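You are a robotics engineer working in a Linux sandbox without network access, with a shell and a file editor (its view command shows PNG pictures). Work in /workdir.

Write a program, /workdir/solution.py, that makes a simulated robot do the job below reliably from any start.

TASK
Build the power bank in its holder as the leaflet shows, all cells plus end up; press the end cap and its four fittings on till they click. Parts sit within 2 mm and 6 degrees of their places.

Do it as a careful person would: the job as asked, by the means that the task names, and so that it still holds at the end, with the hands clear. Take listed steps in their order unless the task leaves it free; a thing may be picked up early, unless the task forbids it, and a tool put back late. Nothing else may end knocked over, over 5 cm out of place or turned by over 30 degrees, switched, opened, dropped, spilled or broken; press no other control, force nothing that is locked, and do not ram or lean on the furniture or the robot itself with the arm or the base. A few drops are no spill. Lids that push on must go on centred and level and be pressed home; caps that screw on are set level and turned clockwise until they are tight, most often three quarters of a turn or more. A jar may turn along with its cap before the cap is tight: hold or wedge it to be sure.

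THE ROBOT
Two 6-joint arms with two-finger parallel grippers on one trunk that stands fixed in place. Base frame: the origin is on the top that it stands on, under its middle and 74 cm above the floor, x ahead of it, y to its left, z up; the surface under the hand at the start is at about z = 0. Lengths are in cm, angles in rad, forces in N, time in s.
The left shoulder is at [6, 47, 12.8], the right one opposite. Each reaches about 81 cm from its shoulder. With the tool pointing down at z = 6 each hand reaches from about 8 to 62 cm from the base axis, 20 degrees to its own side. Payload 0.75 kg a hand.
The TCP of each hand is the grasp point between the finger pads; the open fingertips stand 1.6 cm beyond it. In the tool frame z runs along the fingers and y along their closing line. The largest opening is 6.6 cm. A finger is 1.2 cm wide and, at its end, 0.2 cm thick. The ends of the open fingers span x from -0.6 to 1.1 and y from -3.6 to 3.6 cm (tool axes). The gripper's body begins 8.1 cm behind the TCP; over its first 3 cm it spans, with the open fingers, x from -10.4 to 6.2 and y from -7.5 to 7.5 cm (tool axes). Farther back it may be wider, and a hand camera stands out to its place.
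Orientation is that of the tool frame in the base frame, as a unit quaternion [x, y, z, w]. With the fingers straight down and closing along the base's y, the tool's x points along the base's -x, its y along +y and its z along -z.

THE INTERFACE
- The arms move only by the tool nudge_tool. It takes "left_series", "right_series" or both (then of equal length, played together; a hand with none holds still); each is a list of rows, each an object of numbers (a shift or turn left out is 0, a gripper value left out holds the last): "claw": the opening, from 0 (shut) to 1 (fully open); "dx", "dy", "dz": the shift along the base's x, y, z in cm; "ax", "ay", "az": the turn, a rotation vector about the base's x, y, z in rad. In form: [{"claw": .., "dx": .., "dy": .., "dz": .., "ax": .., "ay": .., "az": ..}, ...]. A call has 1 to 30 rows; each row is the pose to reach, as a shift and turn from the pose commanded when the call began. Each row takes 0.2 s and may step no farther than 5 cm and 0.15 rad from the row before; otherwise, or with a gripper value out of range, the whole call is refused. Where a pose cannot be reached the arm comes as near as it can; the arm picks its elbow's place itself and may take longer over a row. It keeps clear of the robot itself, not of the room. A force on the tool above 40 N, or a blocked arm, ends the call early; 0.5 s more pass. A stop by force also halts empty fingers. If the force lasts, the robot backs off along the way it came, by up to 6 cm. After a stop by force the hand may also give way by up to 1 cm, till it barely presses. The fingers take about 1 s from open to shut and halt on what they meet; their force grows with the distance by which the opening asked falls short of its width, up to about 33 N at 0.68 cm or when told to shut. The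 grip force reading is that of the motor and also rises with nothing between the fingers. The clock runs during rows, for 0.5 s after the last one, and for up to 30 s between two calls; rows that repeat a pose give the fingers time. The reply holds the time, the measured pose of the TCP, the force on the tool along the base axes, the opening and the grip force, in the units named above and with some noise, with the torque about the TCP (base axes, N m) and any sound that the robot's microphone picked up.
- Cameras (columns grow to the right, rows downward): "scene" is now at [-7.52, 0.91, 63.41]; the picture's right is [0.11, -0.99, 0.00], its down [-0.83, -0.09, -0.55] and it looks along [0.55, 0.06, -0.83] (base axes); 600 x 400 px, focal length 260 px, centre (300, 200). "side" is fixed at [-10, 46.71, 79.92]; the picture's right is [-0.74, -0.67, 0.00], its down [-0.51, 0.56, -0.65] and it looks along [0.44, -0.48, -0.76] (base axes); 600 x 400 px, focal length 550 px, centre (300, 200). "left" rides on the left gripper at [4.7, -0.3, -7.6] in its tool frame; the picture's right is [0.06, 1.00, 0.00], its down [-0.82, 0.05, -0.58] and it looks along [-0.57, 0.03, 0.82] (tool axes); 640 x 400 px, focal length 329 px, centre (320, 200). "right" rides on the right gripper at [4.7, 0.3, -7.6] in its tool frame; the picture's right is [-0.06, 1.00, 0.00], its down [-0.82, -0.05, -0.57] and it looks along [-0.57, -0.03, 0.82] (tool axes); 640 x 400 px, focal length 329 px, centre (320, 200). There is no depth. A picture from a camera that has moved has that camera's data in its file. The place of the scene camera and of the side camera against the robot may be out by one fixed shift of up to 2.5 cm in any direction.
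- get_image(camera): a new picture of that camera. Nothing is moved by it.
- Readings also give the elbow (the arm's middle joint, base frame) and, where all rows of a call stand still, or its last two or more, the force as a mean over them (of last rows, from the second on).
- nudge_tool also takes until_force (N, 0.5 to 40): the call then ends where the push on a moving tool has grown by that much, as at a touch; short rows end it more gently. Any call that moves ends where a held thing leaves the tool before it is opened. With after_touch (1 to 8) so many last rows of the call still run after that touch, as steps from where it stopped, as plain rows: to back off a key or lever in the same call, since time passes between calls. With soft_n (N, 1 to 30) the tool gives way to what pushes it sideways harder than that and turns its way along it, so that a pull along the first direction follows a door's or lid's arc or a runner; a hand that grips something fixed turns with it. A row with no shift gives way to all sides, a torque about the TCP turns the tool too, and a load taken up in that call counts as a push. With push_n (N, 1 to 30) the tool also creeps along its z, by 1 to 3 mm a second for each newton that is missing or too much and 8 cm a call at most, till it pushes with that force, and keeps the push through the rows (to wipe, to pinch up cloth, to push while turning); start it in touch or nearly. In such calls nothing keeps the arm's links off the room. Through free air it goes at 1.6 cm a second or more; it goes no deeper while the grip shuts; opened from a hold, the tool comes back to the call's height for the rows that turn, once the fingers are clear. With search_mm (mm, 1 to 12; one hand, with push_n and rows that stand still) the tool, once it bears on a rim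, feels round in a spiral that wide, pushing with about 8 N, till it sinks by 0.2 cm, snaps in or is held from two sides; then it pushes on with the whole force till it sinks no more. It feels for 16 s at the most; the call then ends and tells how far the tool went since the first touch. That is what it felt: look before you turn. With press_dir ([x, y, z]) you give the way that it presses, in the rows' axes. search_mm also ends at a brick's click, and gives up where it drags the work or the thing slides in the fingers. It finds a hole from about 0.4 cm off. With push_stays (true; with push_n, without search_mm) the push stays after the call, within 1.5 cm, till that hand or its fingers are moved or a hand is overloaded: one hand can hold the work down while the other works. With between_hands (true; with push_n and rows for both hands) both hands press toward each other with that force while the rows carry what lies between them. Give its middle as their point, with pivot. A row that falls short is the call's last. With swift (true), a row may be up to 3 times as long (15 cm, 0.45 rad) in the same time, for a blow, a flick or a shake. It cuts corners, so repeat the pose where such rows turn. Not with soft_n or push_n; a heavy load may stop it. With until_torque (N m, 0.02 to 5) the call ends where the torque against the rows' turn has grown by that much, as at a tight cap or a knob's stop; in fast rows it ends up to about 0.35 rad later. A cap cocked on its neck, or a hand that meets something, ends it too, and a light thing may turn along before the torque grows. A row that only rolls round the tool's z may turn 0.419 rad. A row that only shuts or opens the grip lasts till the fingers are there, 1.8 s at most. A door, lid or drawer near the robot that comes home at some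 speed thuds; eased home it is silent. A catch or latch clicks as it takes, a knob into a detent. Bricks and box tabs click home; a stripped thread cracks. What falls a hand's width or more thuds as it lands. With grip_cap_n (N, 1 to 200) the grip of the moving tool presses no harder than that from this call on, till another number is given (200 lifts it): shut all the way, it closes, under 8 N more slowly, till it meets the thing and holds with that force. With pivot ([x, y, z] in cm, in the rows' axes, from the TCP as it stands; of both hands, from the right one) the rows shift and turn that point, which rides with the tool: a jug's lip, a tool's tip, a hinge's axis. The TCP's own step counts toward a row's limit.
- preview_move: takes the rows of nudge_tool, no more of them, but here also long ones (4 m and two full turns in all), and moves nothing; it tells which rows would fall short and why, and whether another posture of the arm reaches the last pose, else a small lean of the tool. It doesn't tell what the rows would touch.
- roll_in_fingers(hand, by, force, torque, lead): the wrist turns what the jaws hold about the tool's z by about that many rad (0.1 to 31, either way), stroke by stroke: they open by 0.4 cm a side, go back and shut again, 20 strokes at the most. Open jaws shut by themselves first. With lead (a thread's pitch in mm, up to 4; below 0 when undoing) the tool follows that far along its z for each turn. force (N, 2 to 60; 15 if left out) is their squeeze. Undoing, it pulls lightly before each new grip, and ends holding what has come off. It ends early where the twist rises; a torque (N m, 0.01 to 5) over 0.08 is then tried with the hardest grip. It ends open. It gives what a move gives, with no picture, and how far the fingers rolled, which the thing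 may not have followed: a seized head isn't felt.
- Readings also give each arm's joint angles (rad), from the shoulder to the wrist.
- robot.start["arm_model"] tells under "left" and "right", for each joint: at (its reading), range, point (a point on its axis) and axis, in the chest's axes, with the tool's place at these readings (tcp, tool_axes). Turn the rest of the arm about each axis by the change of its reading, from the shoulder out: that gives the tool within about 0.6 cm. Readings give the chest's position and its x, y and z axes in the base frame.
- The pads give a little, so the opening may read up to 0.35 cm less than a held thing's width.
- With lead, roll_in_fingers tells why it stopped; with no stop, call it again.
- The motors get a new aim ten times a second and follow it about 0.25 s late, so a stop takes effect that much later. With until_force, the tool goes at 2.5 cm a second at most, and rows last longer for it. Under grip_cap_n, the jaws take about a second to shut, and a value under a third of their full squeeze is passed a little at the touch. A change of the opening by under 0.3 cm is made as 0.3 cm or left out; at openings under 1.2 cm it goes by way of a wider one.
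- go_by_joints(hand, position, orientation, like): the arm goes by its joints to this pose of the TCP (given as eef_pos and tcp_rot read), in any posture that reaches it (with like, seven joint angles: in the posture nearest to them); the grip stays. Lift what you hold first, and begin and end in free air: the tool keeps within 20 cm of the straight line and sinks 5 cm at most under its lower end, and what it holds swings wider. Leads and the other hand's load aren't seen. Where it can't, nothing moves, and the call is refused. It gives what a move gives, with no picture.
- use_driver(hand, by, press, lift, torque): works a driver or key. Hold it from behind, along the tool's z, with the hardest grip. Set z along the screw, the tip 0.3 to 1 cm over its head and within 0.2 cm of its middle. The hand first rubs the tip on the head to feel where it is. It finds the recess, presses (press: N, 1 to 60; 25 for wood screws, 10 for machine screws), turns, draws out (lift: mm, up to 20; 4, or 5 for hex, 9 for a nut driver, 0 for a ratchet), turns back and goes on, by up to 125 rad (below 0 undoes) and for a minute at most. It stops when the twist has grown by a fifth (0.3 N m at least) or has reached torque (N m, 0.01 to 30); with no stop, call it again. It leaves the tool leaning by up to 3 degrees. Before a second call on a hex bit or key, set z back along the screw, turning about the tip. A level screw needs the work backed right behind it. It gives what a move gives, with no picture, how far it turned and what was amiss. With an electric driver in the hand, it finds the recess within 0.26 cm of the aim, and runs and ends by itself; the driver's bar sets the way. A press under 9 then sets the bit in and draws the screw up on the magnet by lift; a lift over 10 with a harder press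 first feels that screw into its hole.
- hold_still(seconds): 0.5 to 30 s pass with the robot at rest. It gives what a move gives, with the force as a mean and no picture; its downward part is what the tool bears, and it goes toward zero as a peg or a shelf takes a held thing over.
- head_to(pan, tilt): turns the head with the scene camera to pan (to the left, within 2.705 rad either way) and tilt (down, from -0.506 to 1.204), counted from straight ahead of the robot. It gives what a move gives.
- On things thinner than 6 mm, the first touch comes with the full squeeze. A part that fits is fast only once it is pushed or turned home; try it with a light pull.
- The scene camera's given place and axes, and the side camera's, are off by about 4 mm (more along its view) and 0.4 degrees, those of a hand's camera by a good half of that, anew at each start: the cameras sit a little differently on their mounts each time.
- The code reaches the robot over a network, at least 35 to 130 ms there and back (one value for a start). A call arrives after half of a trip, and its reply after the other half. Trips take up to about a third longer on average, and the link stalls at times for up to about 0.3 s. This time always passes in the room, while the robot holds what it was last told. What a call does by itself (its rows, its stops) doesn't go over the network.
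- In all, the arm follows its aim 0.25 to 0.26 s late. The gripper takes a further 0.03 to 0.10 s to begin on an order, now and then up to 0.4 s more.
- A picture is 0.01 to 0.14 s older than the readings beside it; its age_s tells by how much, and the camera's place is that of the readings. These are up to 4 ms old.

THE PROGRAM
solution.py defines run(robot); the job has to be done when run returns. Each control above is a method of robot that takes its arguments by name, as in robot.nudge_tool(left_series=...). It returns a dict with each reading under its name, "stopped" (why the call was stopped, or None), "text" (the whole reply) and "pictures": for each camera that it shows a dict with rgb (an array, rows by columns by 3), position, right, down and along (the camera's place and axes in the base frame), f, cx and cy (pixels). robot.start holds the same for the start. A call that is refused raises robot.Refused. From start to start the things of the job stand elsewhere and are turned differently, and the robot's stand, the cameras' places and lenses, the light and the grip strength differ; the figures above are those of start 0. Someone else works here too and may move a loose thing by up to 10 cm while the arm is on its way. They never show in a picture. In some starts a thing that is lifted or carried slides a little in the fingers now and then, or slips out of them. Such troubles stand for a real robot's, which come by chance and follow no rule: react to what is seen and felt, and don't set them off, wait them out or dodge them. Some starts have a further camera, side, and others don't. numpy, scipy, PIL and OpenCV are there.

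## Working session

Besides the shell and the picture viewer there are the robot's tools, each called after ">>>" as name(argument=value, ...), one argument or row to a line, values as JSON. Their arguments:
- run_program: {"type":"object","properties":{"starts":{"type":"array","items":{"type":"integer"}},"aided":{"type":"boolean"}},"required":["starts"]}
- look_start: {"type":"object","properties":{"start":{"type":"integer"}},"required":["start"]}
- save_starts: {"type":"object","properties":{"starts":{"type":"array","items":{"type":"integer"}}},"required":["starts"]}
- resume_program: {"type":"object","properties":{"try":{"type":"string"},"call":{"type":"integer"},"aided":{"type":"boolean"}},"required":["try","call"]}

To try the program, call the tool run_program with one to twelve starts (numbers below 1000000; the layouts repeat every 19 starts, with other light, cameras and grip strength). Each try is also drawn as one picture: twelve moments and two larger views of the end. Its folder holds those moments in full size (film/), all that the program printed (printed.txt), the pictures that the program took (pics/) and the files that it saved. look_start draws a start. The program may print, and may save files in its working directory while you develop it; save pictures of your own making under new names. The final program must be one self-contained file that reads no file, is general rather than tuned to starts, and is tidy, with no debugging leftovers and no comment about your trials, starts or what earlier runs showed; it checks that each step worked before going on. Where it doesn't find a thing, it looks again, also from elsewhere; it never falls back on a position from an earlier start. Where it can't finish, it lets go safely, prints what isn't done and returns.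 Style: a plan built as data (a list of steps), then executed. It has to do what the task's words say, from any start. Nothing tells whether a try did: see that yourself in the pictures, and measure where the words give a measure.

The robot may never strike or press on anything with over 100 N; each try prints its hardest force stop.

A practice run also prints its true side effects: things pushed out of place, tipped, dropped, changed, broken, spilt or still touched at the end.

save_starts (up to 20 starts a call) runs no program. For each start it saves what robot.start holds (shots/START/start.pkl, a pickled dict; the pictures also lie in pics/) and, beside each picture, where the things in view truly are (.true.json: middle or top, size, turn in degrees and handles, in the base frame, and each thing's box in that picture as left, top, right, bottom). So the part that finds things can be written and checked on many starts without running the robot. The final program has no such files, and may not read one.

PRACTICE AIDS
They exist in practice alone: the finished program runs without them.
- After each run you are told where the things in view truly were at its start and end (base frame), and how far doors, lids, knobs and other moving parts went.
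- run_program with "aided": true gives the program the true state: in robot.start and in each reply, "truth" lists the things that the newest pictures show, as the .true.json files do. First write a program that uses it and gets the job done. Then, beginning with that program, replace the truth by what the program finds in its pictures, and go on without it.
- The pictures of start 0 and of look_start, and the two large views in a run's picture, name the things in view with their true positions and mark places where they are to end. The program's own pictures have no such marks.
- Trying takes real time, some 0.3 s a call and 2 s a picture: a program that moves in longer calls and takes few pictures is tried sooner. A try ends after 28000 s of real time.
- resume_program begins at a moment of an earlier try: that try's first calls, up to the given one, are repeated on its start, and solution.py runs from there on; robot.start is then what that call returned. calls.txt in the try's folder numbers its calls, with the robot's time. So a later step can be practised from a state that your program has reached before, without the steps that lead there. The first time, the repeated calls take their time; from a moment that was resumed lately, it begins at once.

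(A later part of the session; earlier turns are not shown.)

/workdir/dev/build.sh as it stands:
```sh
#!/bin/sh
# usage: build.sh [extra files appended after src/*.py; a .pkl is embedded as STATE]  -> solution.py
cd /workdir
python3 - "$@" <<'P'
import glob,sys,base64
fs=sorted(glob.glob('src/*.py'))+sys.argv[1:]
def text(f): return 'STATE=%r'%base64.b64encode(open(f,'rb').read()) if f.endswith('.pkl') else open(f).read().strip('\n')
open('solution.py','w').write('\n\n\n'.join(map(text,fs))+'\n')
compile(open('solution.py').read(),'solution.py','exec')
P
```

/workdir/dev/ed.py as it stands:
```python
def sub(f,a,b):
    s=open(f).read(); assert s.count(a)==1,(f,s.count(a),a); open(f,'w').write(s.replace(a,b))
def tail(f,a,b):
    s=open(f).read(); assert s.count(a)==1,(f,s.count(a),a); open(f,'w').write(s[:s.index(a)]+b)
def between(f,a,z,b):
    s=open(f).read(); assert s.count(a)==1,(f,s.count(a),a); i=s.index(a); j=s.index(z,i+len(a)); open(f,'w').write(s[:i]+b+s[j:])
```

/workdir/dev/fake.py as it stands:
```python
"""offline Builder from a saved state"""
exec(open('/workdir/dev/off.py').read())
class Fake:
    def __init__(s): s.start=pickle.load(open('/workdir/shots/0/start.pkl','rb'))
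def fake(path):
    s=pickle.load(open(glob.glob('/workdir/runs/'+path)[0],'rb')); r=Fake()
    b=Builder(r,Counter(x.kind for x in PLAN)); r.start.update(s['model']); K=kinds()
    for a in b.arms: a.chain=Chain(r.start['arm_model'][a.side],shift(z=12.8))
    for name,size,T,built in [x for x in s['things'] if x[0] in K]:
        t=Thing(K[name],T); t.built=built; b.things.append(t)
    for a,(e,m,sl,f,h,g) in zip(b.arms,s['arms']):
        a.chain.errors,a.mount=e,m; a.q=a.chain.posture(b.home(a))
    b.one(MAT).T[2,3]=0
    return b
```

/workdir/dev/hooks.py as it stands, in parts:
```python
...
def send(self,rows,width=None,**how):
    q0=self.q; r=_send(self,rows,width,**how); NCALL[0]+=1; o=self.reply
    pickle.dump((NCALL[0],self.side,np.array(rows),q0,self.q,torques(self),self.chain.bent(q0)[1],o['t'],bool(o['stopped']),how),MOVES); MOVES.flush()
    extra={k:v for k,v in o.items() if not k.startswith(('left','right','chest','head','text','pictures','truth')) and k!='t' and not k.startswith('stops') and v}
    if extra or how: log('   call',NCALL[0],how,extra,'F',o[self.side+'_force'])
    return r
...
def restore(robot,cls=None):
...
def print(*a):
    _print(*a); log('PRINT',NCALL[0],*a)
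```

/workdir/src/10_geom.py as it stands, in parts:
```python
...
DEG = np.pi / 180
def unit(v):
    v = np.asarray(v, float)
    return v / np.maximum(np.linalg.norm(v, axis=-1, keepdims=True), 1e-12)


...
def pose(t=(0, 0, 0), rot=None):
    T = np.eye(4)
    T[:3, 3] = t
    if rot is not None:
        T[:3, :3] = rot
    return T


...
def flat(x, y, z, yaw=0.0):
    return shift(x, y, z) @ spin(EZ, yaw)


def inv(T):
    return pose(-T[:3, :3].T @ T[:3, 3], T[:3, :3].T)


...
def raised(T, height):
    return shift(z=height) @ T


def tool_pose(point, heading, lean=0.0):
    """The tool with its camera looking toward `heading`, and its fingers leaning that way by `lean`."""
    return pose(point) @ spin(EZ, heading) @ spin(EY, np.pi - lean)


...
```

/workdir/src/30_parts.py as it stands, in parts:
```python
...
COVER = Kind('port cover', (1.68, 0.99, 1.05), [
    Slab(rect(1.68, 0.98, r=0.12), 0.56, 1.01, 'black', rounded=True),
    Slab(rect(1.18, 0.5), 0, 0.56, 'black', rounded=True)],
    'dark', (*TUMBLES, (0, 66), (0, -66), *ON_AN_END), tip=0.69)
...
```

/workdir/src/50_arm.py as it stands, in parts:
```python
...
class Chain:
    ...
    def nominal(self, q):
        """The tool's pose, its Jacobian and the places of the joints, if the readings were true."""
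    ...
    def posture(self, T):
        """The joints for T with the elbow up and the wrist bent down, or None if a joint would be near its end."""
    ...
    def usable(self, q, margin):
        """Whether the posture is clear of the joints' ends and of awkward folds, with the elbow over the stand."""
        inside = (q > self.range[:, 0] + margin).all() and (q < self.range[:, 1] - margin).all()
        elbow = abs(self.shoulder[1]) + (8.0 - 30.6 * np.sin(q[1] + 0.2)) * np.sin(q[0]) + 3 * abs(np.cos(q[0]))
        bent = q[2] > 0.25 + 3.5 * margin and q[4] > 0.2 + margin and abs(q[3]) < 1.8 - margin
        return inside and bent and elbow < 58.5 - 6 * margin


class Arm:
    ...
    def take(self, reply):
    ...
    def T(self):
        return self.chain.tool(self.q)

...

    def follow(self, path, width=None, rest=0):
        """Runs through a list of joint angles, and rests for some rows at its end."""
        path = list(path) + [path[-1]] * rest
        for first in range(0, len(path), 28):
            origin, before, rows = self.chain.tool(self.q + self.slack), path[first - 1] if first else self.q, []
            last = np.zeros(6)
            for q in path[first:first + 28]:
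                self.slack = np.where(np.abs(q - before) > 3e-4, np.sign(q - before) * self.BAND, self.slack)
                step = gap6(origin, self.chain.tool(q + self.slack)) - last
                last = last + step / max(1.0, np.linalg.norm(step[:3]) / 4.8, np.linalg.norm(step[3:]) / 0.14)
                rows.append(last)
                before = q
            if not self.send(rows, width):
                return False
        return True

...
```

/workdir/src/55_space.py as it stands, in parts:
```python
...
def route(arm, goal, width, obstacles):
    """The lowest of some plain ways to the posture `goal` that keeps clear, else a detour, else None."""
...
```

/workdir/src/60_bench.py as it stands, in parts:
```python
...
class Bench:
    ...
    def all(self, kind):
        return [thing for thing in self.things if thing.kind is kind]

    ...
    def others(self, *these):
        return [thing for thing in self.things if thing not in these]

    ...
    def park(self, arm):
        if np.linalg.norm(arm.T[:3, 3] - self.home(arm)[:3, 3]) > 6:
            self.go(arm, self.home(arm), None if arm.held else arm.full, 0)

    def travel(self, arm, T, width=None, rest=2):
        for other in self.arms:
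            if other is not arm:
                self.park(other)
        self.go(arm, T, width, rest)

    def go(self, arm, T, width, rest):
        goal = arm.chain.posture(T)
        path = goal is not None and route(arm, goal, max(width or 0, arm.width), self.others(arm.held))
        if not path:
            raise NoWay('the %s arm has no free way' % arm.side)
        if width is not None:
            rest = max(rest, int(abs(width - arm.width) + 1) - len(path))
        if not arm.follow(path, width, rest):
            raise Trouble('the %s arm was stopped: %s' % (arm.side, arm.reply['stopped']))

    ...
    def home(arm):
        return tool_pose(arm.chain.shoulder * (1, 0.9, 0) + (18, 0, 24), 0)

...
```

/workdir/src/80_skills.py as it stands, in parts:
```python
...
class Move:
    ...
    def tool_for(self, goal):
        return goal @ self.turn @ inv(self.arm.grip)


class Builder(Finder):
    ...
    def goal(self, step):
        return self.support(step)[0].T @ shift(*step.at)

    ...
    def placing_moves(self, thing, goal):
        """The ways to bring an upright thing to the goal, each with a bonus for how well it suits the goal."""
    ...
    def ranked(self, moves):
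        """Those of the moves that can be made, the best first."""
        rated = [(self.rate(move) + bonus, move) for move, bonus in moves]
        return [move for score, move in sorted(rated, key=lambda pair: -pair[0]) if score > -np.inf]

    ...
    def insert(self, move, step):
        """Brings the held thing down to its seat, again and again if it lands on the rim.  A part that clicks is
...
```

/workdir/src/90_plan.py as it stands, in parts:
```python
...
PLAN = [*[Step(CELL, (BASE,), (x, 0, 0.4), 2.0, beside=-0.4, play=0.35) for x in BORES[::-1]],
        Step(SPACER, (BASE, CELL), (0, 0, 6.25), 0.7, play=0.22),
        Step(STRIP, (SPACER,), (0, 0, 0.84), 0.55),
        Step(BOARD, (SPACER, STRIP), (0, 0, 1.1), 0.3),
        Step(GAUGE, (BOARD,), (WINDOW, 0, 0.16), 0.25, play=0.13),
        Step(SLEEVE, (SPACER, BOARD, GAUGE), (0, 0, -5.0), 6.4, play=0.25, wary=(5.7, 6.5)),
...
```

>>> run_program(
  starts=[185,191,192,193,194,195,196,197],
)

```text
start 185: the program ran to its end; ended at 1314 s after 1055 calls; force stops 0; side effects: none; picture: runs/062_start185/film.png
truly, at the start (base frame, cm): purple cell middle [9.0, 17.9, 3.3], turned 133.0 degrees; purple cell middle [8.3, 9.2, 3.3], turned -173.0 degrees; purple cell middle [16.9, -4.8, 3.3], turned -132.0 degrees; purple cell middle [53.5, 32.1, 0.9], turned -89.0 degrees; purple cell middle [32.0, 16.0, 3.9], turned -90.0 degrees; purple cell middle [32.0, 11.8, 3.9], turned -90.0 degrees; orange cell spacer middle [31.6, 28.9, 1.0], turned 154.0 degrees; contact strip middle [45.8, 23.5, 1.1], turned -92.0 degrees; green charge board middle [39.8, 7.5, 1.4], turned -88.0 degrees; charge gauge middle [45.8, 7.5, 1.3], turned -90.0 degrees; blue aluminium sleeve middle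 [43.9, -18.8, 3.8], turned -92.0 degrees; white end cap middle [37.8, -21.5, 1.5], turned -90.0 degrees; rubber port cover middle [26.1, -19.6, 0.9], turned -25.0 degrees; rubber port cover middle [23.2, -4.7, 0.9], turned -110.0 degrees; red power button middle [27.8, -24.2, 0.9], turned -144.0 degrees; yellow torch lens middle [24.1, -10.4, 0.9], turned 149.0 degrees
truly, at the end (base frame, cm): purple cell middle [30.3, 1.4, 4.7], turned 139.0 degrees; purple cell middle [30.3, -6.7, 4.7], turned 165.0 degrees; purple cell middle [30.3, -4.7, 4.7], turned -125.0 degrees; purple cell middle [30.3, 3.5, 4.7], turned -92.0 degrees; purple cell middle [30.3, -2.7, 4.7], turned -112.0 degrees; purple cell middle [30.3, -0.6, 4.7], turned -112.0 degrees; orange cell spacer middle [30.3, -1.6, 8.0], turned 90.0 degrees; contact strip middle [30.2, -1.6, 8.3], turned -90.0 degrees; green charge board middle [30.2, -1.7, 8.9], turned -90.0 degrees; charge gauge middle [30.2, -2.4, 8.9], turned -90.0 degrees; blue aluminium sleeve middle [30.3, -1.6, 6.0], turned -90.0 degrees; white end cap middle [30.3, -1.6, 9.9], turned -90.0 degrees; rubber port cover middle [30.3, 2.8, 10.5], turned -91.0 degrees; rubber port cover middle [30.3, 0.4, 10.5], turned 89.0 degrees; red power button middle [30.3, -4.9, 10.5], turned -138.0 degrees; yellow torch lens middle [30.3, -6.6, 10.5], turned -172.0 degrees
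The power bank is built.

start 191: the program ran to its end; ended at 1435 s after 1228 calls; force stops 0; side effects: none; picture: runs/062_start191/film.png
truly, at the start (base frame, cm): purple cell middle [14.9, 21.9, 3.3], turned 129.0 degrees; purple cell middle [18.1, 19.8, 0.9], turned 99.0 degrees; purple cell middle [26.6, 16.8, 3.9], turned -90.0 degrees; purple cell middle [43.8, 41.5, 0.9], turned -4.0 degrees; purple cell middle [32.0, 21.0, 3.9], turned -90.0 degrees; purple cell middle [32.0, 16.8, 3.9], turned -90.0 degrees; orange cell spacer middle [33.5, 37.1, 1.0], turned -36.0 degrees; contact strip middle [45.8, 28.5, 1.1], turned -92.0 degrees; green charge board middle [39.8, 12.5, 1.4], turned -88.0 degrees; charge gauge middle [45.8, 12.5, 1.3], turned -90.0 degrees; blue aluminium sleeve middle [44.6, -12.7, 3.8], turned -115.0 degrees; white end cap middle [37.8, -16.5, 1.5], turned -90.0 degrees; rubber port cover middle [22.0, -9.3, 0.9], turned -102.0 degrees; rubber port cover middle [26.3, -17.3, 0.9], turned 107.0 degrees; red power button middle [20.8, -17.8, 0.6], turned -90.0 degrees; yellow torch lens middle [21.1, 9.7, 0.6], turned -137.0 degrees
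truly, at the end (base frame, cm): purple cell middle [30.3, 6.5, 4.7], turned 114.0 degrees; purple cell middle [30.3, -1.7, 4.7], turned -117.0 degrees; purple cell middle [30.3, 8.6, 4.7], turned 124.0 degrees; purple cell middle [30.3, 2.4, 4.7], turned -113.0 degrees; purple cell middle [30.3, 0.4, 4.7], turned -113.0 degrees; orange cell spacer middle [30.3, 3.5, 8.0], turned -90.0 degrees; contact strip middle [30.3, 3.5, 8.3], turned -89.0 degrees; green charge board middle [30.3, 3.5, 8.9], turned -90.0 degrees; charge gauge middle [30.3, 2.7, 8.9], turned -89.0 degrees; blue aluminium sleeve middle [30.3, 3.5, 6.0], turned -89.0 degrees; white end cap middle [30.3, 3.5, 9.9], turned -89.0 degrees; rubber port cover middle [30.2, 7.9, 10.5], turned -89.0 degrees; rubber port cover middle [30.3, 5.5, 10.5], turned 91.0 degrees; red power button middle [30.3, 0.2, 10.5], turned -82.0 degrees; yellow torch lens middle [30.4, -1.5, 10.5], turned -162.0 degrees; red phone middle [35.1, -61.0, 6.7], turned -90.0 degrees
the cell has slipped in the fingers; trying again
The power bank is built.

start 192: the program ran to its end; ended at 1241 s after 1061 calls; force stops 0; side effects: none; picture: runs/062_start192/film.png
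truly, at the start (base frame, cm): purple cell middle [26.6, 20.2, 3.9], turned -90.0 degrees; purple cell middle [18.2, 15.3, 0.9], turned 89.0 degrees; purple cell middle [19.5, 6.9, 3.3], turned 161.0 degrees; purple cell middle [49.2, 21.9, 3.6], turned -107.0 degrees; purple cell middle [32.0, 16.0, 3.9], turned -90.0 degrees; purple cell middle [32.0, 11.8, 3.9], turned -90.0 degrees; orange cell spacer middle [25.2, 25.6, 1.0], turned 8.0 degrees; contact strip middle [45.8, 23.5, 1.1], turned -92.0 degrees; green charge board middle [39.8, 7.5, 1.4], turned -88.0 degrees; charge gauge middle [45.8, 7.5, 1.3], turned -90.0 degrees; blue aluminium sleeve middle [44.0, -9.6, 3.8], turned -89.0 degrees; white end cap middle [37.8, -21.5, 1.5], turned -90.0 degrees; rubber port cover middle [13.9, -23.9, 0.6], turned 63.0 degrees; rubber port cover middle [26.2, -19.2, 0.9], turned -81.0 degrees; red power button middle [27.4, -26.2, 0.9], turned 174.0 degrees; yellow torch lens middle [19.2, -12.9, 0.6], turned 11.0 degrees
truly, at the end (base frame, cm): purple cell middle [30.3, -4.6, 4.7], turned -113.0 degrees; purple cell middle [30.4, 3.6, 4.7], turned -129.0 degrees; purple cell middle [30.4, -6.6, 4.7], turned 167.0 degrees; purple cell middle [30.4, 1.6, 4.7], turned -161.0 degrees; purple cell middle [30.4, -2.5, 4.7], turned -113.0 degrees; purple cell middle [30.3, -0.5, 4.7], turned -113.0 degrees; orange cell spacer middle [30.4, -1.5, 8.0], turned -90.0 degrees; contact strip middle [30.4, -1.5, 8.3], turned -90.0 degrees; green charge board middle [30.4, -1.5, 8.9], turned -90.0 degrees; charge gauge middle [30.4, -2.2, 8.9], turned -90.0 degrees; blue aluminium sleeve middle [30.4, -1.5, 6.0], turned -89.0 degrees; white end cap middle [30.4,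 -1.5, 9.9], turned -89.0 degrees; rubber port cover middle [30.3, 0.5, 10.5], turned 91.0 degrees; rubber port cover middle [30.3, 2.9, 10.5], turned -89.0 degrees; red power button middle [30.4, -4.8, 10.5], turned -148.0 degrees; yellow torch lens middle [30.4, -6.5, 10.5], turned 18.0 degrees
The power bank is built.

start 193: the program ran to its end; ended at 1169 s after 906 calls; force stops 0; side effects: pb bung0 is still touched; picture: runs/062_start193/film.png
truly, at the start (base frame, cm): purple cell middle [16.6, 20.2, 3.9], turned -90.0 degrees; purple cell middle [9.8, 8.4, 3.3], turned -138.0 degrees; purple cell middle [7.8, -6.3, 3.3], turned -46.0 degrees; purple cell middle [18.2, 30.7, 3.6], turned -168.0 degrees; purple cell middle [22.0, 16.0, 3.9], turned -90.0 degrees; purple cell middle [22.0, 11.8, 3.9], turned -90.0 degrees; orange cell spacer middle [29.8, 23.5, 1.0], turned -88.0 degrees; contact strip middle [35.8, 23.5, 1.1], turned -92.0 degrees; green charge board middle [29.8, 7.5, 1.4], turned -88.0 degrees; charge gauge middle [35.8, 7.5, 1.3], turned -90.0 degrees; blue aluminium sleeve middle [35.3, -10.1, 3.8], turned 78.0 degrees; white end cap middle [27.8, -21.5, 1.5], turned -90.0 degrees; rubber port cover middle [14.1, -1.3, 0.9], turned 127.0 degrees; rubber port cover middle [13.6, -11.6, 0.9], turned 31.0 degrees; red power button middle [2.9, -16.0, 0.6], turned 97.0 degrees; yellow torch lens middle [-0.2, -16.2, 0.6], turned -71.0 degrees
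truly, at the end (base frame, cm): purple cell middle [20.3, -0.6, 4.7], turned -84.0 degrees; purple cell middle [20.3, -6.7, 4.7], turned -132.0 degrees; purple cell middle [20.3, 1.5, 4.7], turned -40.0 degrees; purple cell middle [20.3, 3.5, 4.7], turned -72.0 degrees; purple cell middle [20.3, -4.7, 4.7], turned -113.0 degrees; purple cell middle [20.3, -2.6, 4.7], turned -114.0 degrees; orange cell spacer middle [20.3, -1.6, 8.0], turned -90.0 degrees; contact strip middle [20.3, -1.6, 8.3], turned -90.0 degrees; green charge board middle [20.3, -1.6, 8.9], turned -89.0 degrees; charge gauge middle [20.3, -2.4, 8.9], turned -89.0 degrees; blue aluminium sleeve middle [20.3, -1.5, 6.0], turned 91.0 degrees; white end cap middle [20.3, -1.5, 9.9], turned -89.0 degrees; rubber port cover middle [21.7, -3.7, 19.2], turned 57.0 degrees; rubber port cover middle [20.2, 2.9, 10.5], turned 91.0 degrees; red power button middle [20.3, -4.8, 10.5], turned 42.0 degrees; yellow torch lens middle [20.3, -6.5, 10.5], turned -96.0 degrees
the left arm was stopped: stopped in row 17 (left hand): the arm was blocked; the commanded pose is now the measured one; trying again
the left arm has no free way; trying again
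the left arm has no free way; trying again
the left arm has no free way; trying again
the left arm has no free way; trying again
the left arm has no free way; trying again
the left arm has no free way; trying again
the left arm has no free way; trying again
Stopped: too many tries have failed.  Not done: port cover.

start 194: the program ran to its end; ended at 1126 s after 935 calls; force stops 0; side effects: none; picture: runs/062_start194/film.png
truly, at the start (base frame, cm): purple cell middle [6.0, 10.8, 3.3], turned 93.0 degrees; purple cell middle [8.8, 4.3, 3.3], turned 76.0 degrees; purple cell middle [9.6, 8.2, 3.3], turned 6.0 degrees; purple cell middle [16.8, 26.5, 3.6], turned 51.0 degrees; purple cell middle [22.0, 16.0, 3.9], turned -90.0 degrees; purple cell middle [22.0, 11.8, 3.9], turned -90.0 degrees; orange cell spacer middle [29.0, 33.3, 0.9], turned -4.0 degrees; contact strip middle [35.8, 23.5, 1.1], turned -92.0 degrees; green charge board middle [29.8, 7.5, 1.4], turned -88.0 degrees; charge gauge middle [35.8, 7.5, 1.3], turned -90.0 degrees; blue aluminium sleeve middle [32.9, -16.8, 3.8], turned 88.0 degrees; white end cap middle [27.8, -21.5, 1.5], turned -90.0 degrees; rubber port cover middle [7.4, -14.7, 0.6], turned 136.0 degrees; rubber port cover middle [12.1, -21.8, 0.9], turned 138.0 degrees; red power button middle [12.1, 0.2, 0.9], turned -130.0 degrees; power bank leaflet middle [53.1, -5.4, 13.3], turned -91.0 degrees
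truly, at the end (base frame, cm): purple cell middle [20.3, -4.6, 4.7], turned 100.0 degrees; purple cell middle [20.3, 1.5, 4.7], turned 82.0 degrees; purple cell middle [20.3, -6.7, 4.7], turned -18.0 degrees; purple cell middle [20.3, 3.6, 4.7], turned 118.0 degrees; purple cell middle [20.3, -2.6, 4.7], turned -113.0 degrees; purple cell middle [20.3, -0.5, 4.7], turned -113.0 degrees; orange cell spacer middle [20.3, -1.5, 8.0], turned -89.0 degrees; contact strip middle [20.3, -1.5, 8.3], turned -89.0 degrees; green charge board middle [20.3, -1.5, 8.9], turned -89.0 degrees; charge gauge middle [20.3, -2.3, 8.9], turned -89.0 degrees; blue aluminium sleeve middle [20.3, -1.5, 6.0], turned 91.0 degrees; white end cap middle [20.3, -1.5, 9.9], turned -89.0 degrees; rubber port cover middle [20.3, 0.5, 10.5], turned 92.0 degrees; rubber port cover middle [20.2, 2.9, 10.5], turned 92.0 degrees; red power button middle [20.4, -4.8, 10.5], turned -32.0 degrees; red phone middle [25.1, -66.0, 6.7], turned -90.0 degrees
the red button is not where it was; trying again
The power bank is built.

start 195: the program ran to its end; ended at 1375 s after 1085 calls; force stops 0; side effects: none; picture: runs/062_start195/film.png
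truly, at the start (base frame, cm): purple cell middle [6.3, 10.3, 3.3], turned 25.0 degrees; purple cell middle [7.3, 15.6, 0.9], turned 89.0 degrees; purple cell middle [8.5, -10.2, 0.9], turned -87.0 degrees; purple cell middle [17.4, 27.2, 3.6], turned 91.0 degrees; purple cell middle [22.0, 16.0, 3.9], turned -90.0 degrees; purple cell middle [22.0, 11.8, 3.9], turned -90.0 degrees; orange cell spacer middle [39.5, 25.2, 1.0], turned 90.0 degrees; contact strip middle [35.8, 23.5, 1.1], turned -92.0 degrees; green charge board middle [29.8, 7.5, 1.4], turned -88.0 degrees; charge gauge middle [35.8, 7.5, 1.3], turned -90.0 degrees; blue aluminium sleeve middle [35.3, -21.5, 3.8], turned -92.0 degrees; white end cap middle [27.8, -21.5, 1.5], turned -90.0 degrees; rubber port cover middle [12.1, -18.2, 0.9], turned -178.0 degrees; rubber port cover middle [1.4, -18.1, 0.6], turned -102.0 degrees; red power button middle [6.8, 5.6, 0.6], turned -84.0 degrees; yellow torch lens middle [17.1, -25.7, 0.9], turned -104.0 degrees
truly, at the end (base frame, cm): purple cell middle [20.3, -6.6, 4.7], turned 29.0 degrees; purple cell middle [20.3, 3.6, 4.7], turned 40.0 degrees; purple cell middle [20.3, 1.6, 4.7], turned -69.0 degrees; purple cell middle [20.3, -0.5, 4.7], turned 155.0 degrees; purple cell middle [20.3, -4.6, 4.7], turned -115.0 degrees; purple cell middle [20.3, -2.5, 4.7], turned -114.0 degrees; orange cell spacer middle [20.3, -1.5, 8.0], turned 90.0 degrees; contact strip middle [20.3, -1.5, 8.3], turned -90.0 degrees; green charge board middle [20.3, -1.4, 8.9], turned -90.0 degrees; charge gauge middle [20.3, -2.2, 8.9], turned -90.0 degrees; blue aluminium sleeve middle [20.3, -1.4, 6.0], turned -90.0 degrees; white end cap middle [20.3, -1.5, 9.9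], turned -90.0 degrees; rubber port cover middle [20.3, 2.9, 10.5], turned 90.0 degrees; rubber port cover middle [20.3, 0.5, 10.5], turned -90.0 degrees; red power button middle [20.3, -4.8, 10.5], turned -49.0 degrees; yellow torch lens middle [20.3, -6.5, 10.5], turned -100.0 degrees
The power bank is built.

start 196: the program ran to its end; ended at 1270 s after 1045 calls; force stops 0; side effects: none; picture: runs/062_start196/film.png
truly, at the start (base frame, cm): purple cell middle [22.4, 23.3, 3.6], turned 58.0 degrees; purple cell middle [26.6, 16.0, 3.9], turned -90.0 degrees; purple cell middle [22.5, -10.8, 3.6], turned 40.0 degrees; purple cell middle [47.9, 32.3, 3.6], turned -29.0 degrees; purple cell middle [32.0, 16.0, 3.9], turned -90.0 degrees; purple cell middle [32.0, 11.8, 3.9], turned -90.0 degrees; orange cell spacer middle [35.2, 32.6, 1.0], turned 60.0 degrees; contact strip middle [45.8, 23.5, 1.1], turned -92.0 degrees; green charge board middle [39.8, 7.5, 1.4], turned -88.0 degrees; charge gauge middle [45.8, 7.5, 1.3], turned -90.0 degrees; blue aluminium sleeve middle [45.3, -21.5, 3.8], turned -92.0 degrees; white end cap middle [37.8, -21.5, 1.5], turned -90.0 degrees; rubber port cover middle [14.6, -13.6, 0.6], turned -34.0 degrees; rubber port cover middle [23.3, -24.0, 0.9], turned 2.0 degrees; red power button middle [22.0, -6.8, 0.9], turned -10.0 degrees; yellow torch lens middle [16.1, -23.2, 0.6], turned -148.0 degrees
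truly, at the end (base frame, cm): purple cell middle [30.3, -0.6, 4.7], turned 35.0 degrees; purple cell middle [30.3, 1.5, 4.7], turned -112.0 degrees; purple cell middle [30.3, -6.7, 4.7], turned 47.0 degrees; purple cell middle [30.3, -4.7, 4.7], turned -82.0 degrees; purple cell middle [30.3, 3.5, 4.7], turned 53.0 degrees; purple cell middle [30.3, -2.6, 4.7], turned -112.0 degrees; orange cell spacer middle [30.3, -1.6, 8.0], turned 90.0 degrees; contact strip middle [30.3, -1.6, 8.3], turned -90.0 degrees; green charge board middle [30.3, -1.6, 8.9], turned -90.0 degrees; charge gauge middle [30.2, -2.4, 8.9], turned -90.0 degrees; blue aluminium sleeve middle [30.3, -1.5, 6.0], turned -90.0 degrees; white end cap middle [30.3, -1.6, 9.9], turned -90.0 degrees; rubber port cover middle [30.3, 0.4, 10.5], turned -89.0 degrees; rubber port cover middle [30.2, 2.8, 10.5], turned 91.0 degrees; red power button middle [30.3, -4.9, 10.5], turned 57.0 degrees; yellow torch lens middle [30.3, -6.6, 10.5], turned -142.0 degrees
the cell has slipped in the fingers; trying again
The power bank is built.

start 197: the program ran to its end; ended at 1130 s after 974 calls; force stops 0; side effects: none; picture: runs/062_start197/film.png
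truly, at the start (base frame, cm): purple cell middle [11.9, 4.7, 3.3], turned -29.0 degrees; purple cell middle [26.6, 16.0, 3.9], turned -90.0 degrees; purple cell middle [18.8, 1.8, 3.3], turned 105.0 degrees; purple cell middle [49.5, 21.1, 3.6], turned 176.0 degrees; purple cell middle [32.0, 16.0, 3.9], turned -90.0 degrees; purple cell middle [32.0, 11.8, 3.9], turned -90.0 degrees; orange cell spacer middle [38.2, 24.9, 1.0], turned 102.0 degrees; contact strip middle [45.8, 23.5, 1.1], turned -92.0 degrees; green charge board middle [39.8, 7.5, 1.4], turned -88.0 degrees; charge gauge middle [45.8, 7.5, 1.3], turned -90.0 degrees; blue aluminium sleeve middle [45.3, -21.5, 3.8], turned -92.0 degrees; white end cap middle [37.8, -21.5, 1.5], turned -90.0 degrees; rubber port cover middle [19.0, -17.0, 0.6], turned -163.0 degrees; rubber port cover middle [11.3, -21.2, 0.6], turned -138.0 degrees; power bank base middle [30.3, -1.5, 2.3], turned -90.0 degrees; steel bank holder middle [30.3, -1.5, 1.3], turned -90.0 degrees
truly, at the end (base frame, cm): purple cell middle [30.2, -4.8, 4.7], turned -25.0 degrees; purple cell middle [30.3, 1.4, 4.7], turned -113.0 degrees; purple cell middle [30.3, -6.8, 4.7], turned 112.0 degrees; purple cell middle [30.3, 3.4, 4.7], turned 122.0 degrees; purple cell middle [30.2, -0.7, 4.7], turned -114.0 degrees; purple cell middle [30.3, -2.7, 4.7], turned -114.0 degrees; orange cell spacer middle [30.3, -1.7, 8.0], turned 90.0 degrees; contact strip middle [30.3, -1.7, 8.3], turned -90.0 degrees; green charge board middle [30.3, -1.7, 8.9], turned -90.0 degrees; charge gauge middle [30.3, -2.5, 8.9], turned -90.0 degrees; blue aluminium sleeve middle [30.2, -1.7, 6.0], turned -89.0 degrees; white end cap middle [30.3,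 -1.7, 9.9], turned -89.0 degrees; rubber port cover middle [30.2, 0.3, 10.5], turned -89.0 degrees; rubber port cover middle [30.2, 2.7, 10.5], turned -89.0 degrees; red power button middle [30.3, -5.0, 10.5], turned 125.0 degrees; yellow torch lens middle [30.3, -6.7, 10.5], turned -163.0 degrees
The power bank is built.
```

View /workdir/runs/062_start193/film.png

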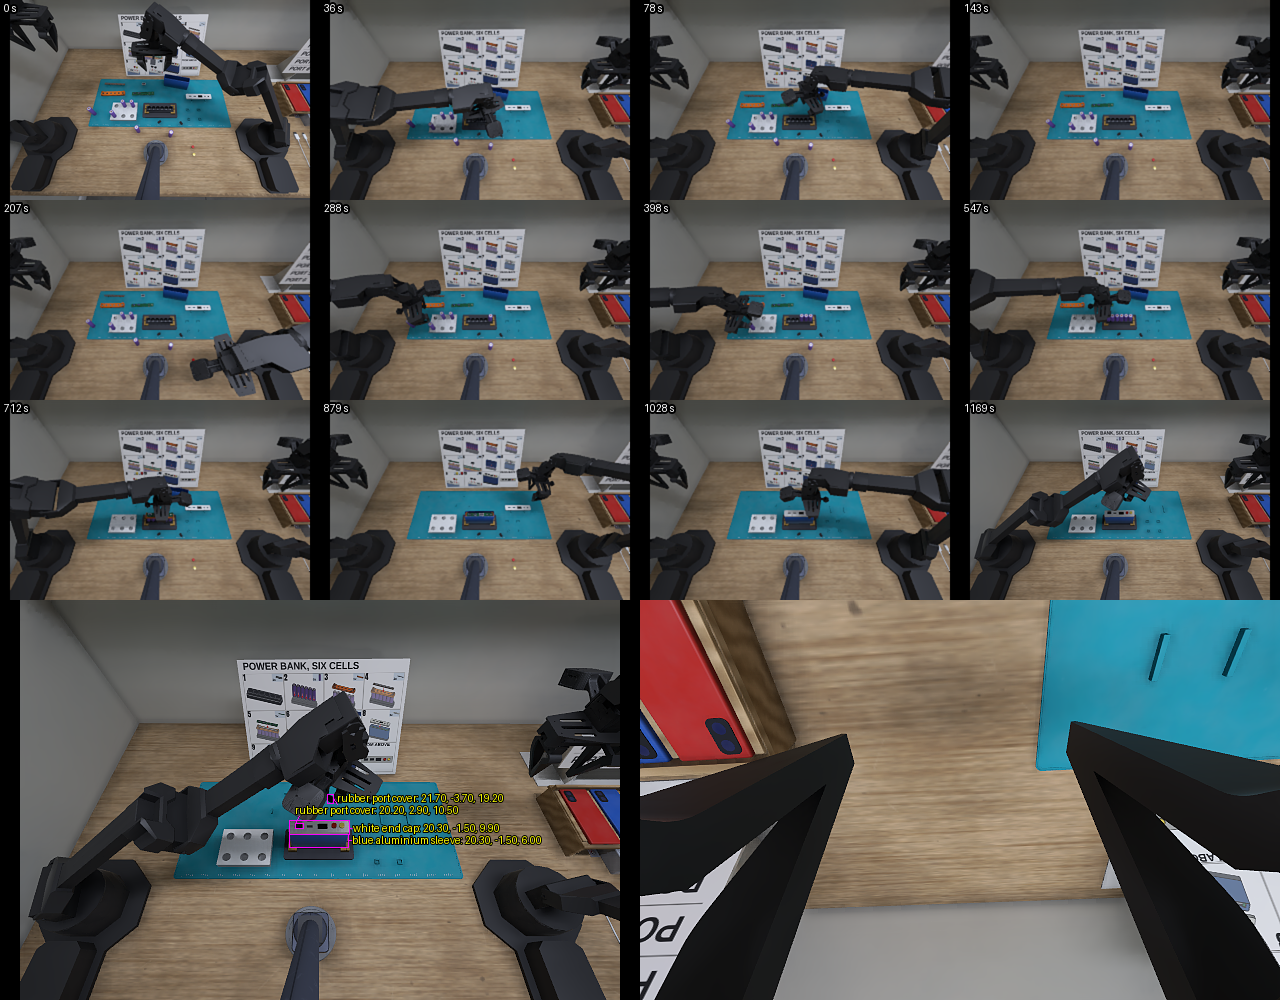

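View /workdir/runs/062_start194/film.png

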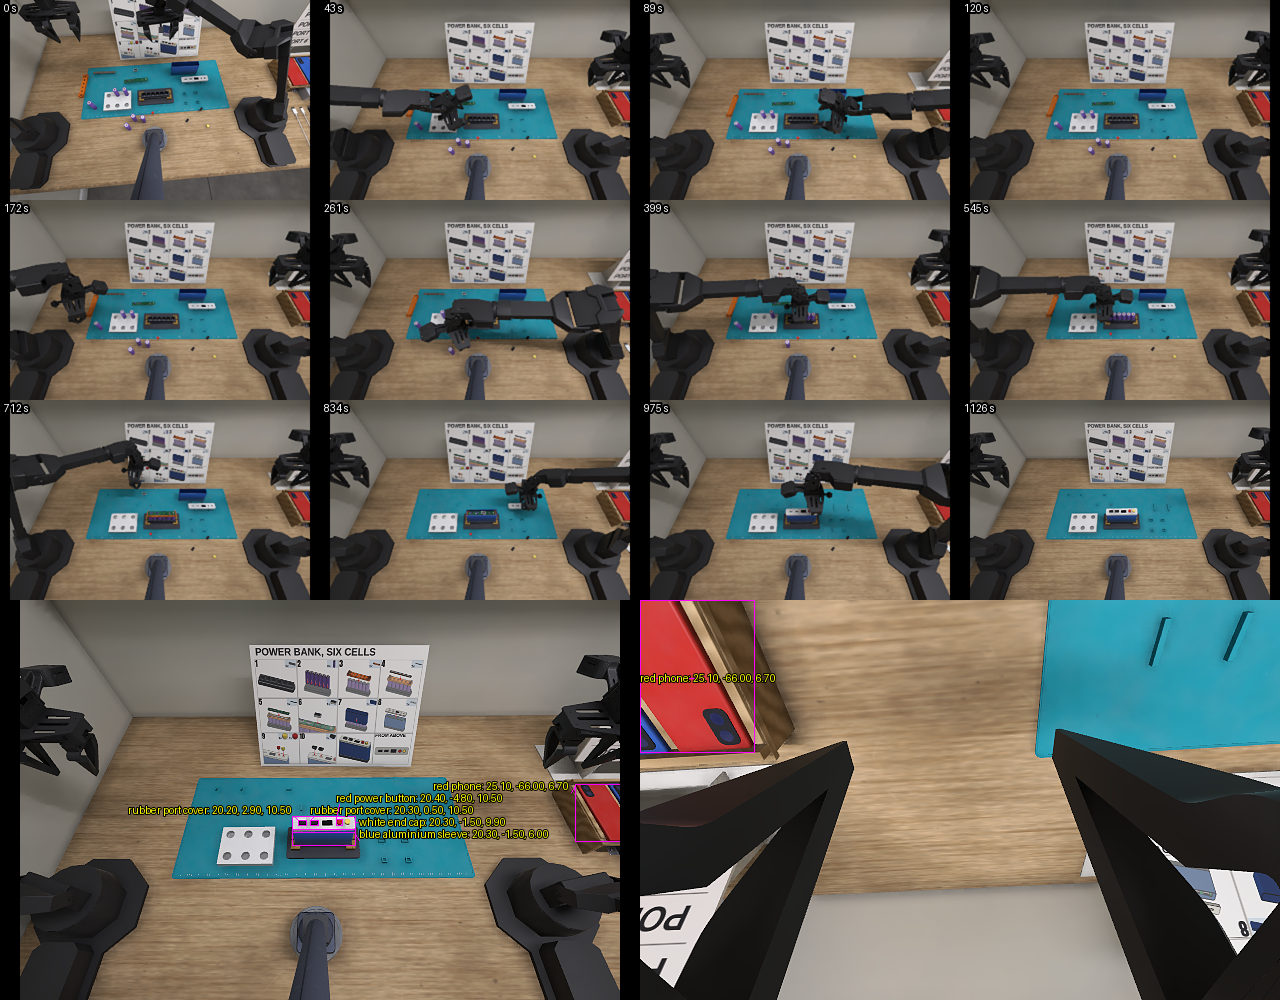

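```bash
cd /workdir; tail -22 runs/062_start193/calls.txt; ls runs/062_start193/pics | tail -8; ls runs/062_start193/film; cat runs/062_start193/pics/$(ls runs/062_start193/pics | grep json | sort -n | tail -1)
```

```text
885 1118.2 s nudge_tool
886 1119.6 s nudge_tool
887 1119.7 s get_image
888 1120.8 s nudge_tool
889 1121.8 s nudge_tool
890 1122.8 s nudge_tool
891 1123.7 s nudge_tool
892 1124.5 s nudge_tool
893 1125.9 s nudge_tool
894 1128.0 s nudge_tool
895 1128.1 s get_image
896 1134.4 s nudge_tool
897 1140.6 s nudge_tool
898 1145.1 s nudge_tool
899 1145.9 s nudge_tool
900 1149.2 s nudge_tool
901 1152.6 s nudge_tool
902 1156.2 s nudge_tool
903 1159.6 s nudge_tool
904 1163.0 s nudge_tool
905 1166.1 s nudge_tool
906 1169.3 s nudge_tool
937_left.json
937_left.png
939_left.json
939_left.png
942_left.json
942_left.png
950_left.json
950_left.png
00_0s.png
01_36s.png
02_78s.png
03_143s.png
04_207s.png
05_288s.png
06_398s.png
07_547s.png
08_712s.png
09_879s.png
10_1028s.png
11_1169s.png
{"position": [15.74, 0.31, 14.49], "right": [0.6747, -0.738, -0.0153], "down": [-0.6856, -0.6342, 0.3574], "along": [-0.2734, -0.2306, -0.9338], "f": 329.0, "cx": 320.0, "cy": 200.0, "age_s": 0.032}
```

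```bash
cd /workdir && cat > /tmp/e.py <<'P'
import sys; sys.path.insert(0,'dev')
from ed import *
sub('src/50_arm.py','''    def follow(self, path, width=None, rest=0):''','''    def unfold(self, T):
        """Rises and goes by the joints to pose T, in the usual posture."""
        self.send(np.linspace(0, 1, 9)[1:, None] * (0, 0, max(T[2, 3] - self.T[2, 3], 0), 0, 0, 0))
        q = self.chain.posture(T)
        read, self.slack = self.chain.nominal(q)[0], np.zeros(6)
        self.take(self.robot.go_by_joints(hand=self.side, position=read[:3, 3].tolist(),
                                          orientation=Rotation.from_matrix(read[:3, :3]).as_quat().tolist(),
                                          like=np.insert(q, 2, 0).tolist()))

    def follow(self, path, width=None, rest=0):''')
sub('src/60_bench.py','''    def go(self, arm, T, width, rest):
''','''    def go(self, arm, T, width, rest):
        if not arm.chain.usable(arm.q, -0.03):
            arm.unfold(self.home(arm))
''')
P
python /tmp/e.py; cat > dev/x_unfold.py <<'P'
def run(robot):
    print(robot.start['left_joint angles'],robot.start['left_eef_pos'],robot.start.get('stopped'))
    b,s=restore(robot); a=b.arms[0]
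    print('usable',a.chain.usable(a.q,-.03),a.chain.range.round(2).tolist())
    b.park(a)
    print(a.reply['left_joint angles'],a.reply['left_eef_pos'],a.reply['left_width'],a.reply['stopped'],a.chain.usable(a.q,0))
    b.travel(a,tool_pose((14,12,6),-1.3))
    print(a.reply['left_joint angles'],a.reply['left_eef_pos'],a.reply['left_width'],a.reply['stopped'])
P
dev/build.sh dev/hooks.py dev/x_unfold.py runs/057_start174/s14.pkl && echo built
cat > /tmp/t.py <<'P'
exec(open('/workdir/dev/fake.py').read())
import time
b=fake('057_start174/s14.pkl'); c=[t for t in b.all(COVER) if not t.built][0]; step=PLAN[-1]
c.T=flat(14.1,-1.3,.3,127*DEG); goal=b.goal(step); rng=np.random.default_rng(0)
_d=detour
def detour(*a): print('   detour'); return _d(*a)
for k in range(6):
  for a in b.arms: a.chain.errors[:]=0; a.chain.errors[:6]=rng.normal(size=6)*1.5*DEG*(k>0); a.held=None
  for m in [m for m in b.ranked(b.placing_moves(c,goal)) if m.arm.side=='left'][:2]:
    a=m.arm; a.q=a.chain.posture(raised(c.T@m.hold,4)); a.held=c; a.grip=inv(m.hold); T=m.tool_for(goal)
    g=a.chain.posture(raised(pose(unit(T[:3,0]*(1,1,0))*4+T[:3,1]*3.24)@T,2.55))
    if g is None: continue
    p=route(a,g,1,b.others(c)); a.held=None
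    print(k,a.q,g,p and (len(p),np.min(p,0),np.max(p,0)),flush=True)
P
(timeout 300 python /tmp/t.py > /tmp/a.txt 2>&1 &)
```

```text
built
```

```bash
cd /workdir; cat /tmp/a.txt | tail -40; cat dev/x_unfold.py; cat dev/build.sh; diff -r src keep/src_062
```

```text
def run(robot):
    print(robot.start['left_joint angles'],robot.start['left_eef_pos'],robot.start.get('stopped'))
    b,s=restore(robot); a=b.arms[0]
    print('usable',a.chain.usable(a.q,-.03),a.chain.range.round(2).tolist())
    b.park(a)
    print(a.reply['left_joint angles'],a.reply['left_eef_pos'],a.reply['left_width'],a.reply['stopped'],a.chain.usable(a.q,0))
    b.travel(a,tool_pose((14,12,6),-1.3))
    print(a.reply['left_joint angles'],a.reply['left_eef_pos'],a.reply['left_width'],a.reply['stopped'])
#!/bin/sh
# usage: build.sh [extra files appended after src/*.py; a .pkl is embedded as STATE]  -> solution.py
cd /workdir
python3 - "$@" <<'P'
import glob,sys,base64
fs=sorted(glob.glob('src/*.py'))+sys.argv[1:]
def text(f): return 'STATE=%r'%base64.b64encode(open(f,'rb').read()) if f.endswith('.pkl') else open(f).read().strip('\n')
open('solution.py','w').write('\n\n\n'.join(map(text,fs))+'\n')
compile(open('solution.py').read(),'solution.py','exec')
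P
diff -r src/50_arm.py keep/src_062/50_arm.py
170,178d169
<     def unfold(self, T):
<         """Rises and goes by the joints to pose T, in the usual posture."""
<         self.send(np.linspace(0, 1, 9)[1:, None] * (0, 0, max(T[2, 3] - self.T[2, 3], 0), 0, 0, 0))
<         q = self.chain.posture(T)
<         read, self.slack = self.chain.nominal(q)[0], np.zeros(6)
<         self.take(self.robot.go_by_joints(hand=self.side, position=read[:3, 3].tolist(),
<                                           orientation=Rotation.from_matrix(read[:3, :3]).as_quat().tolist(),
<                                           like=np.insert(q, 2, 0).tolist()))
< 
diff -r src/60_bench.py keep/src_062/60_bench.py
73,74d72
<         if not arm.chain.usable(arm.q, -0.03):
<             arm.unfold(self.home(arm))
```

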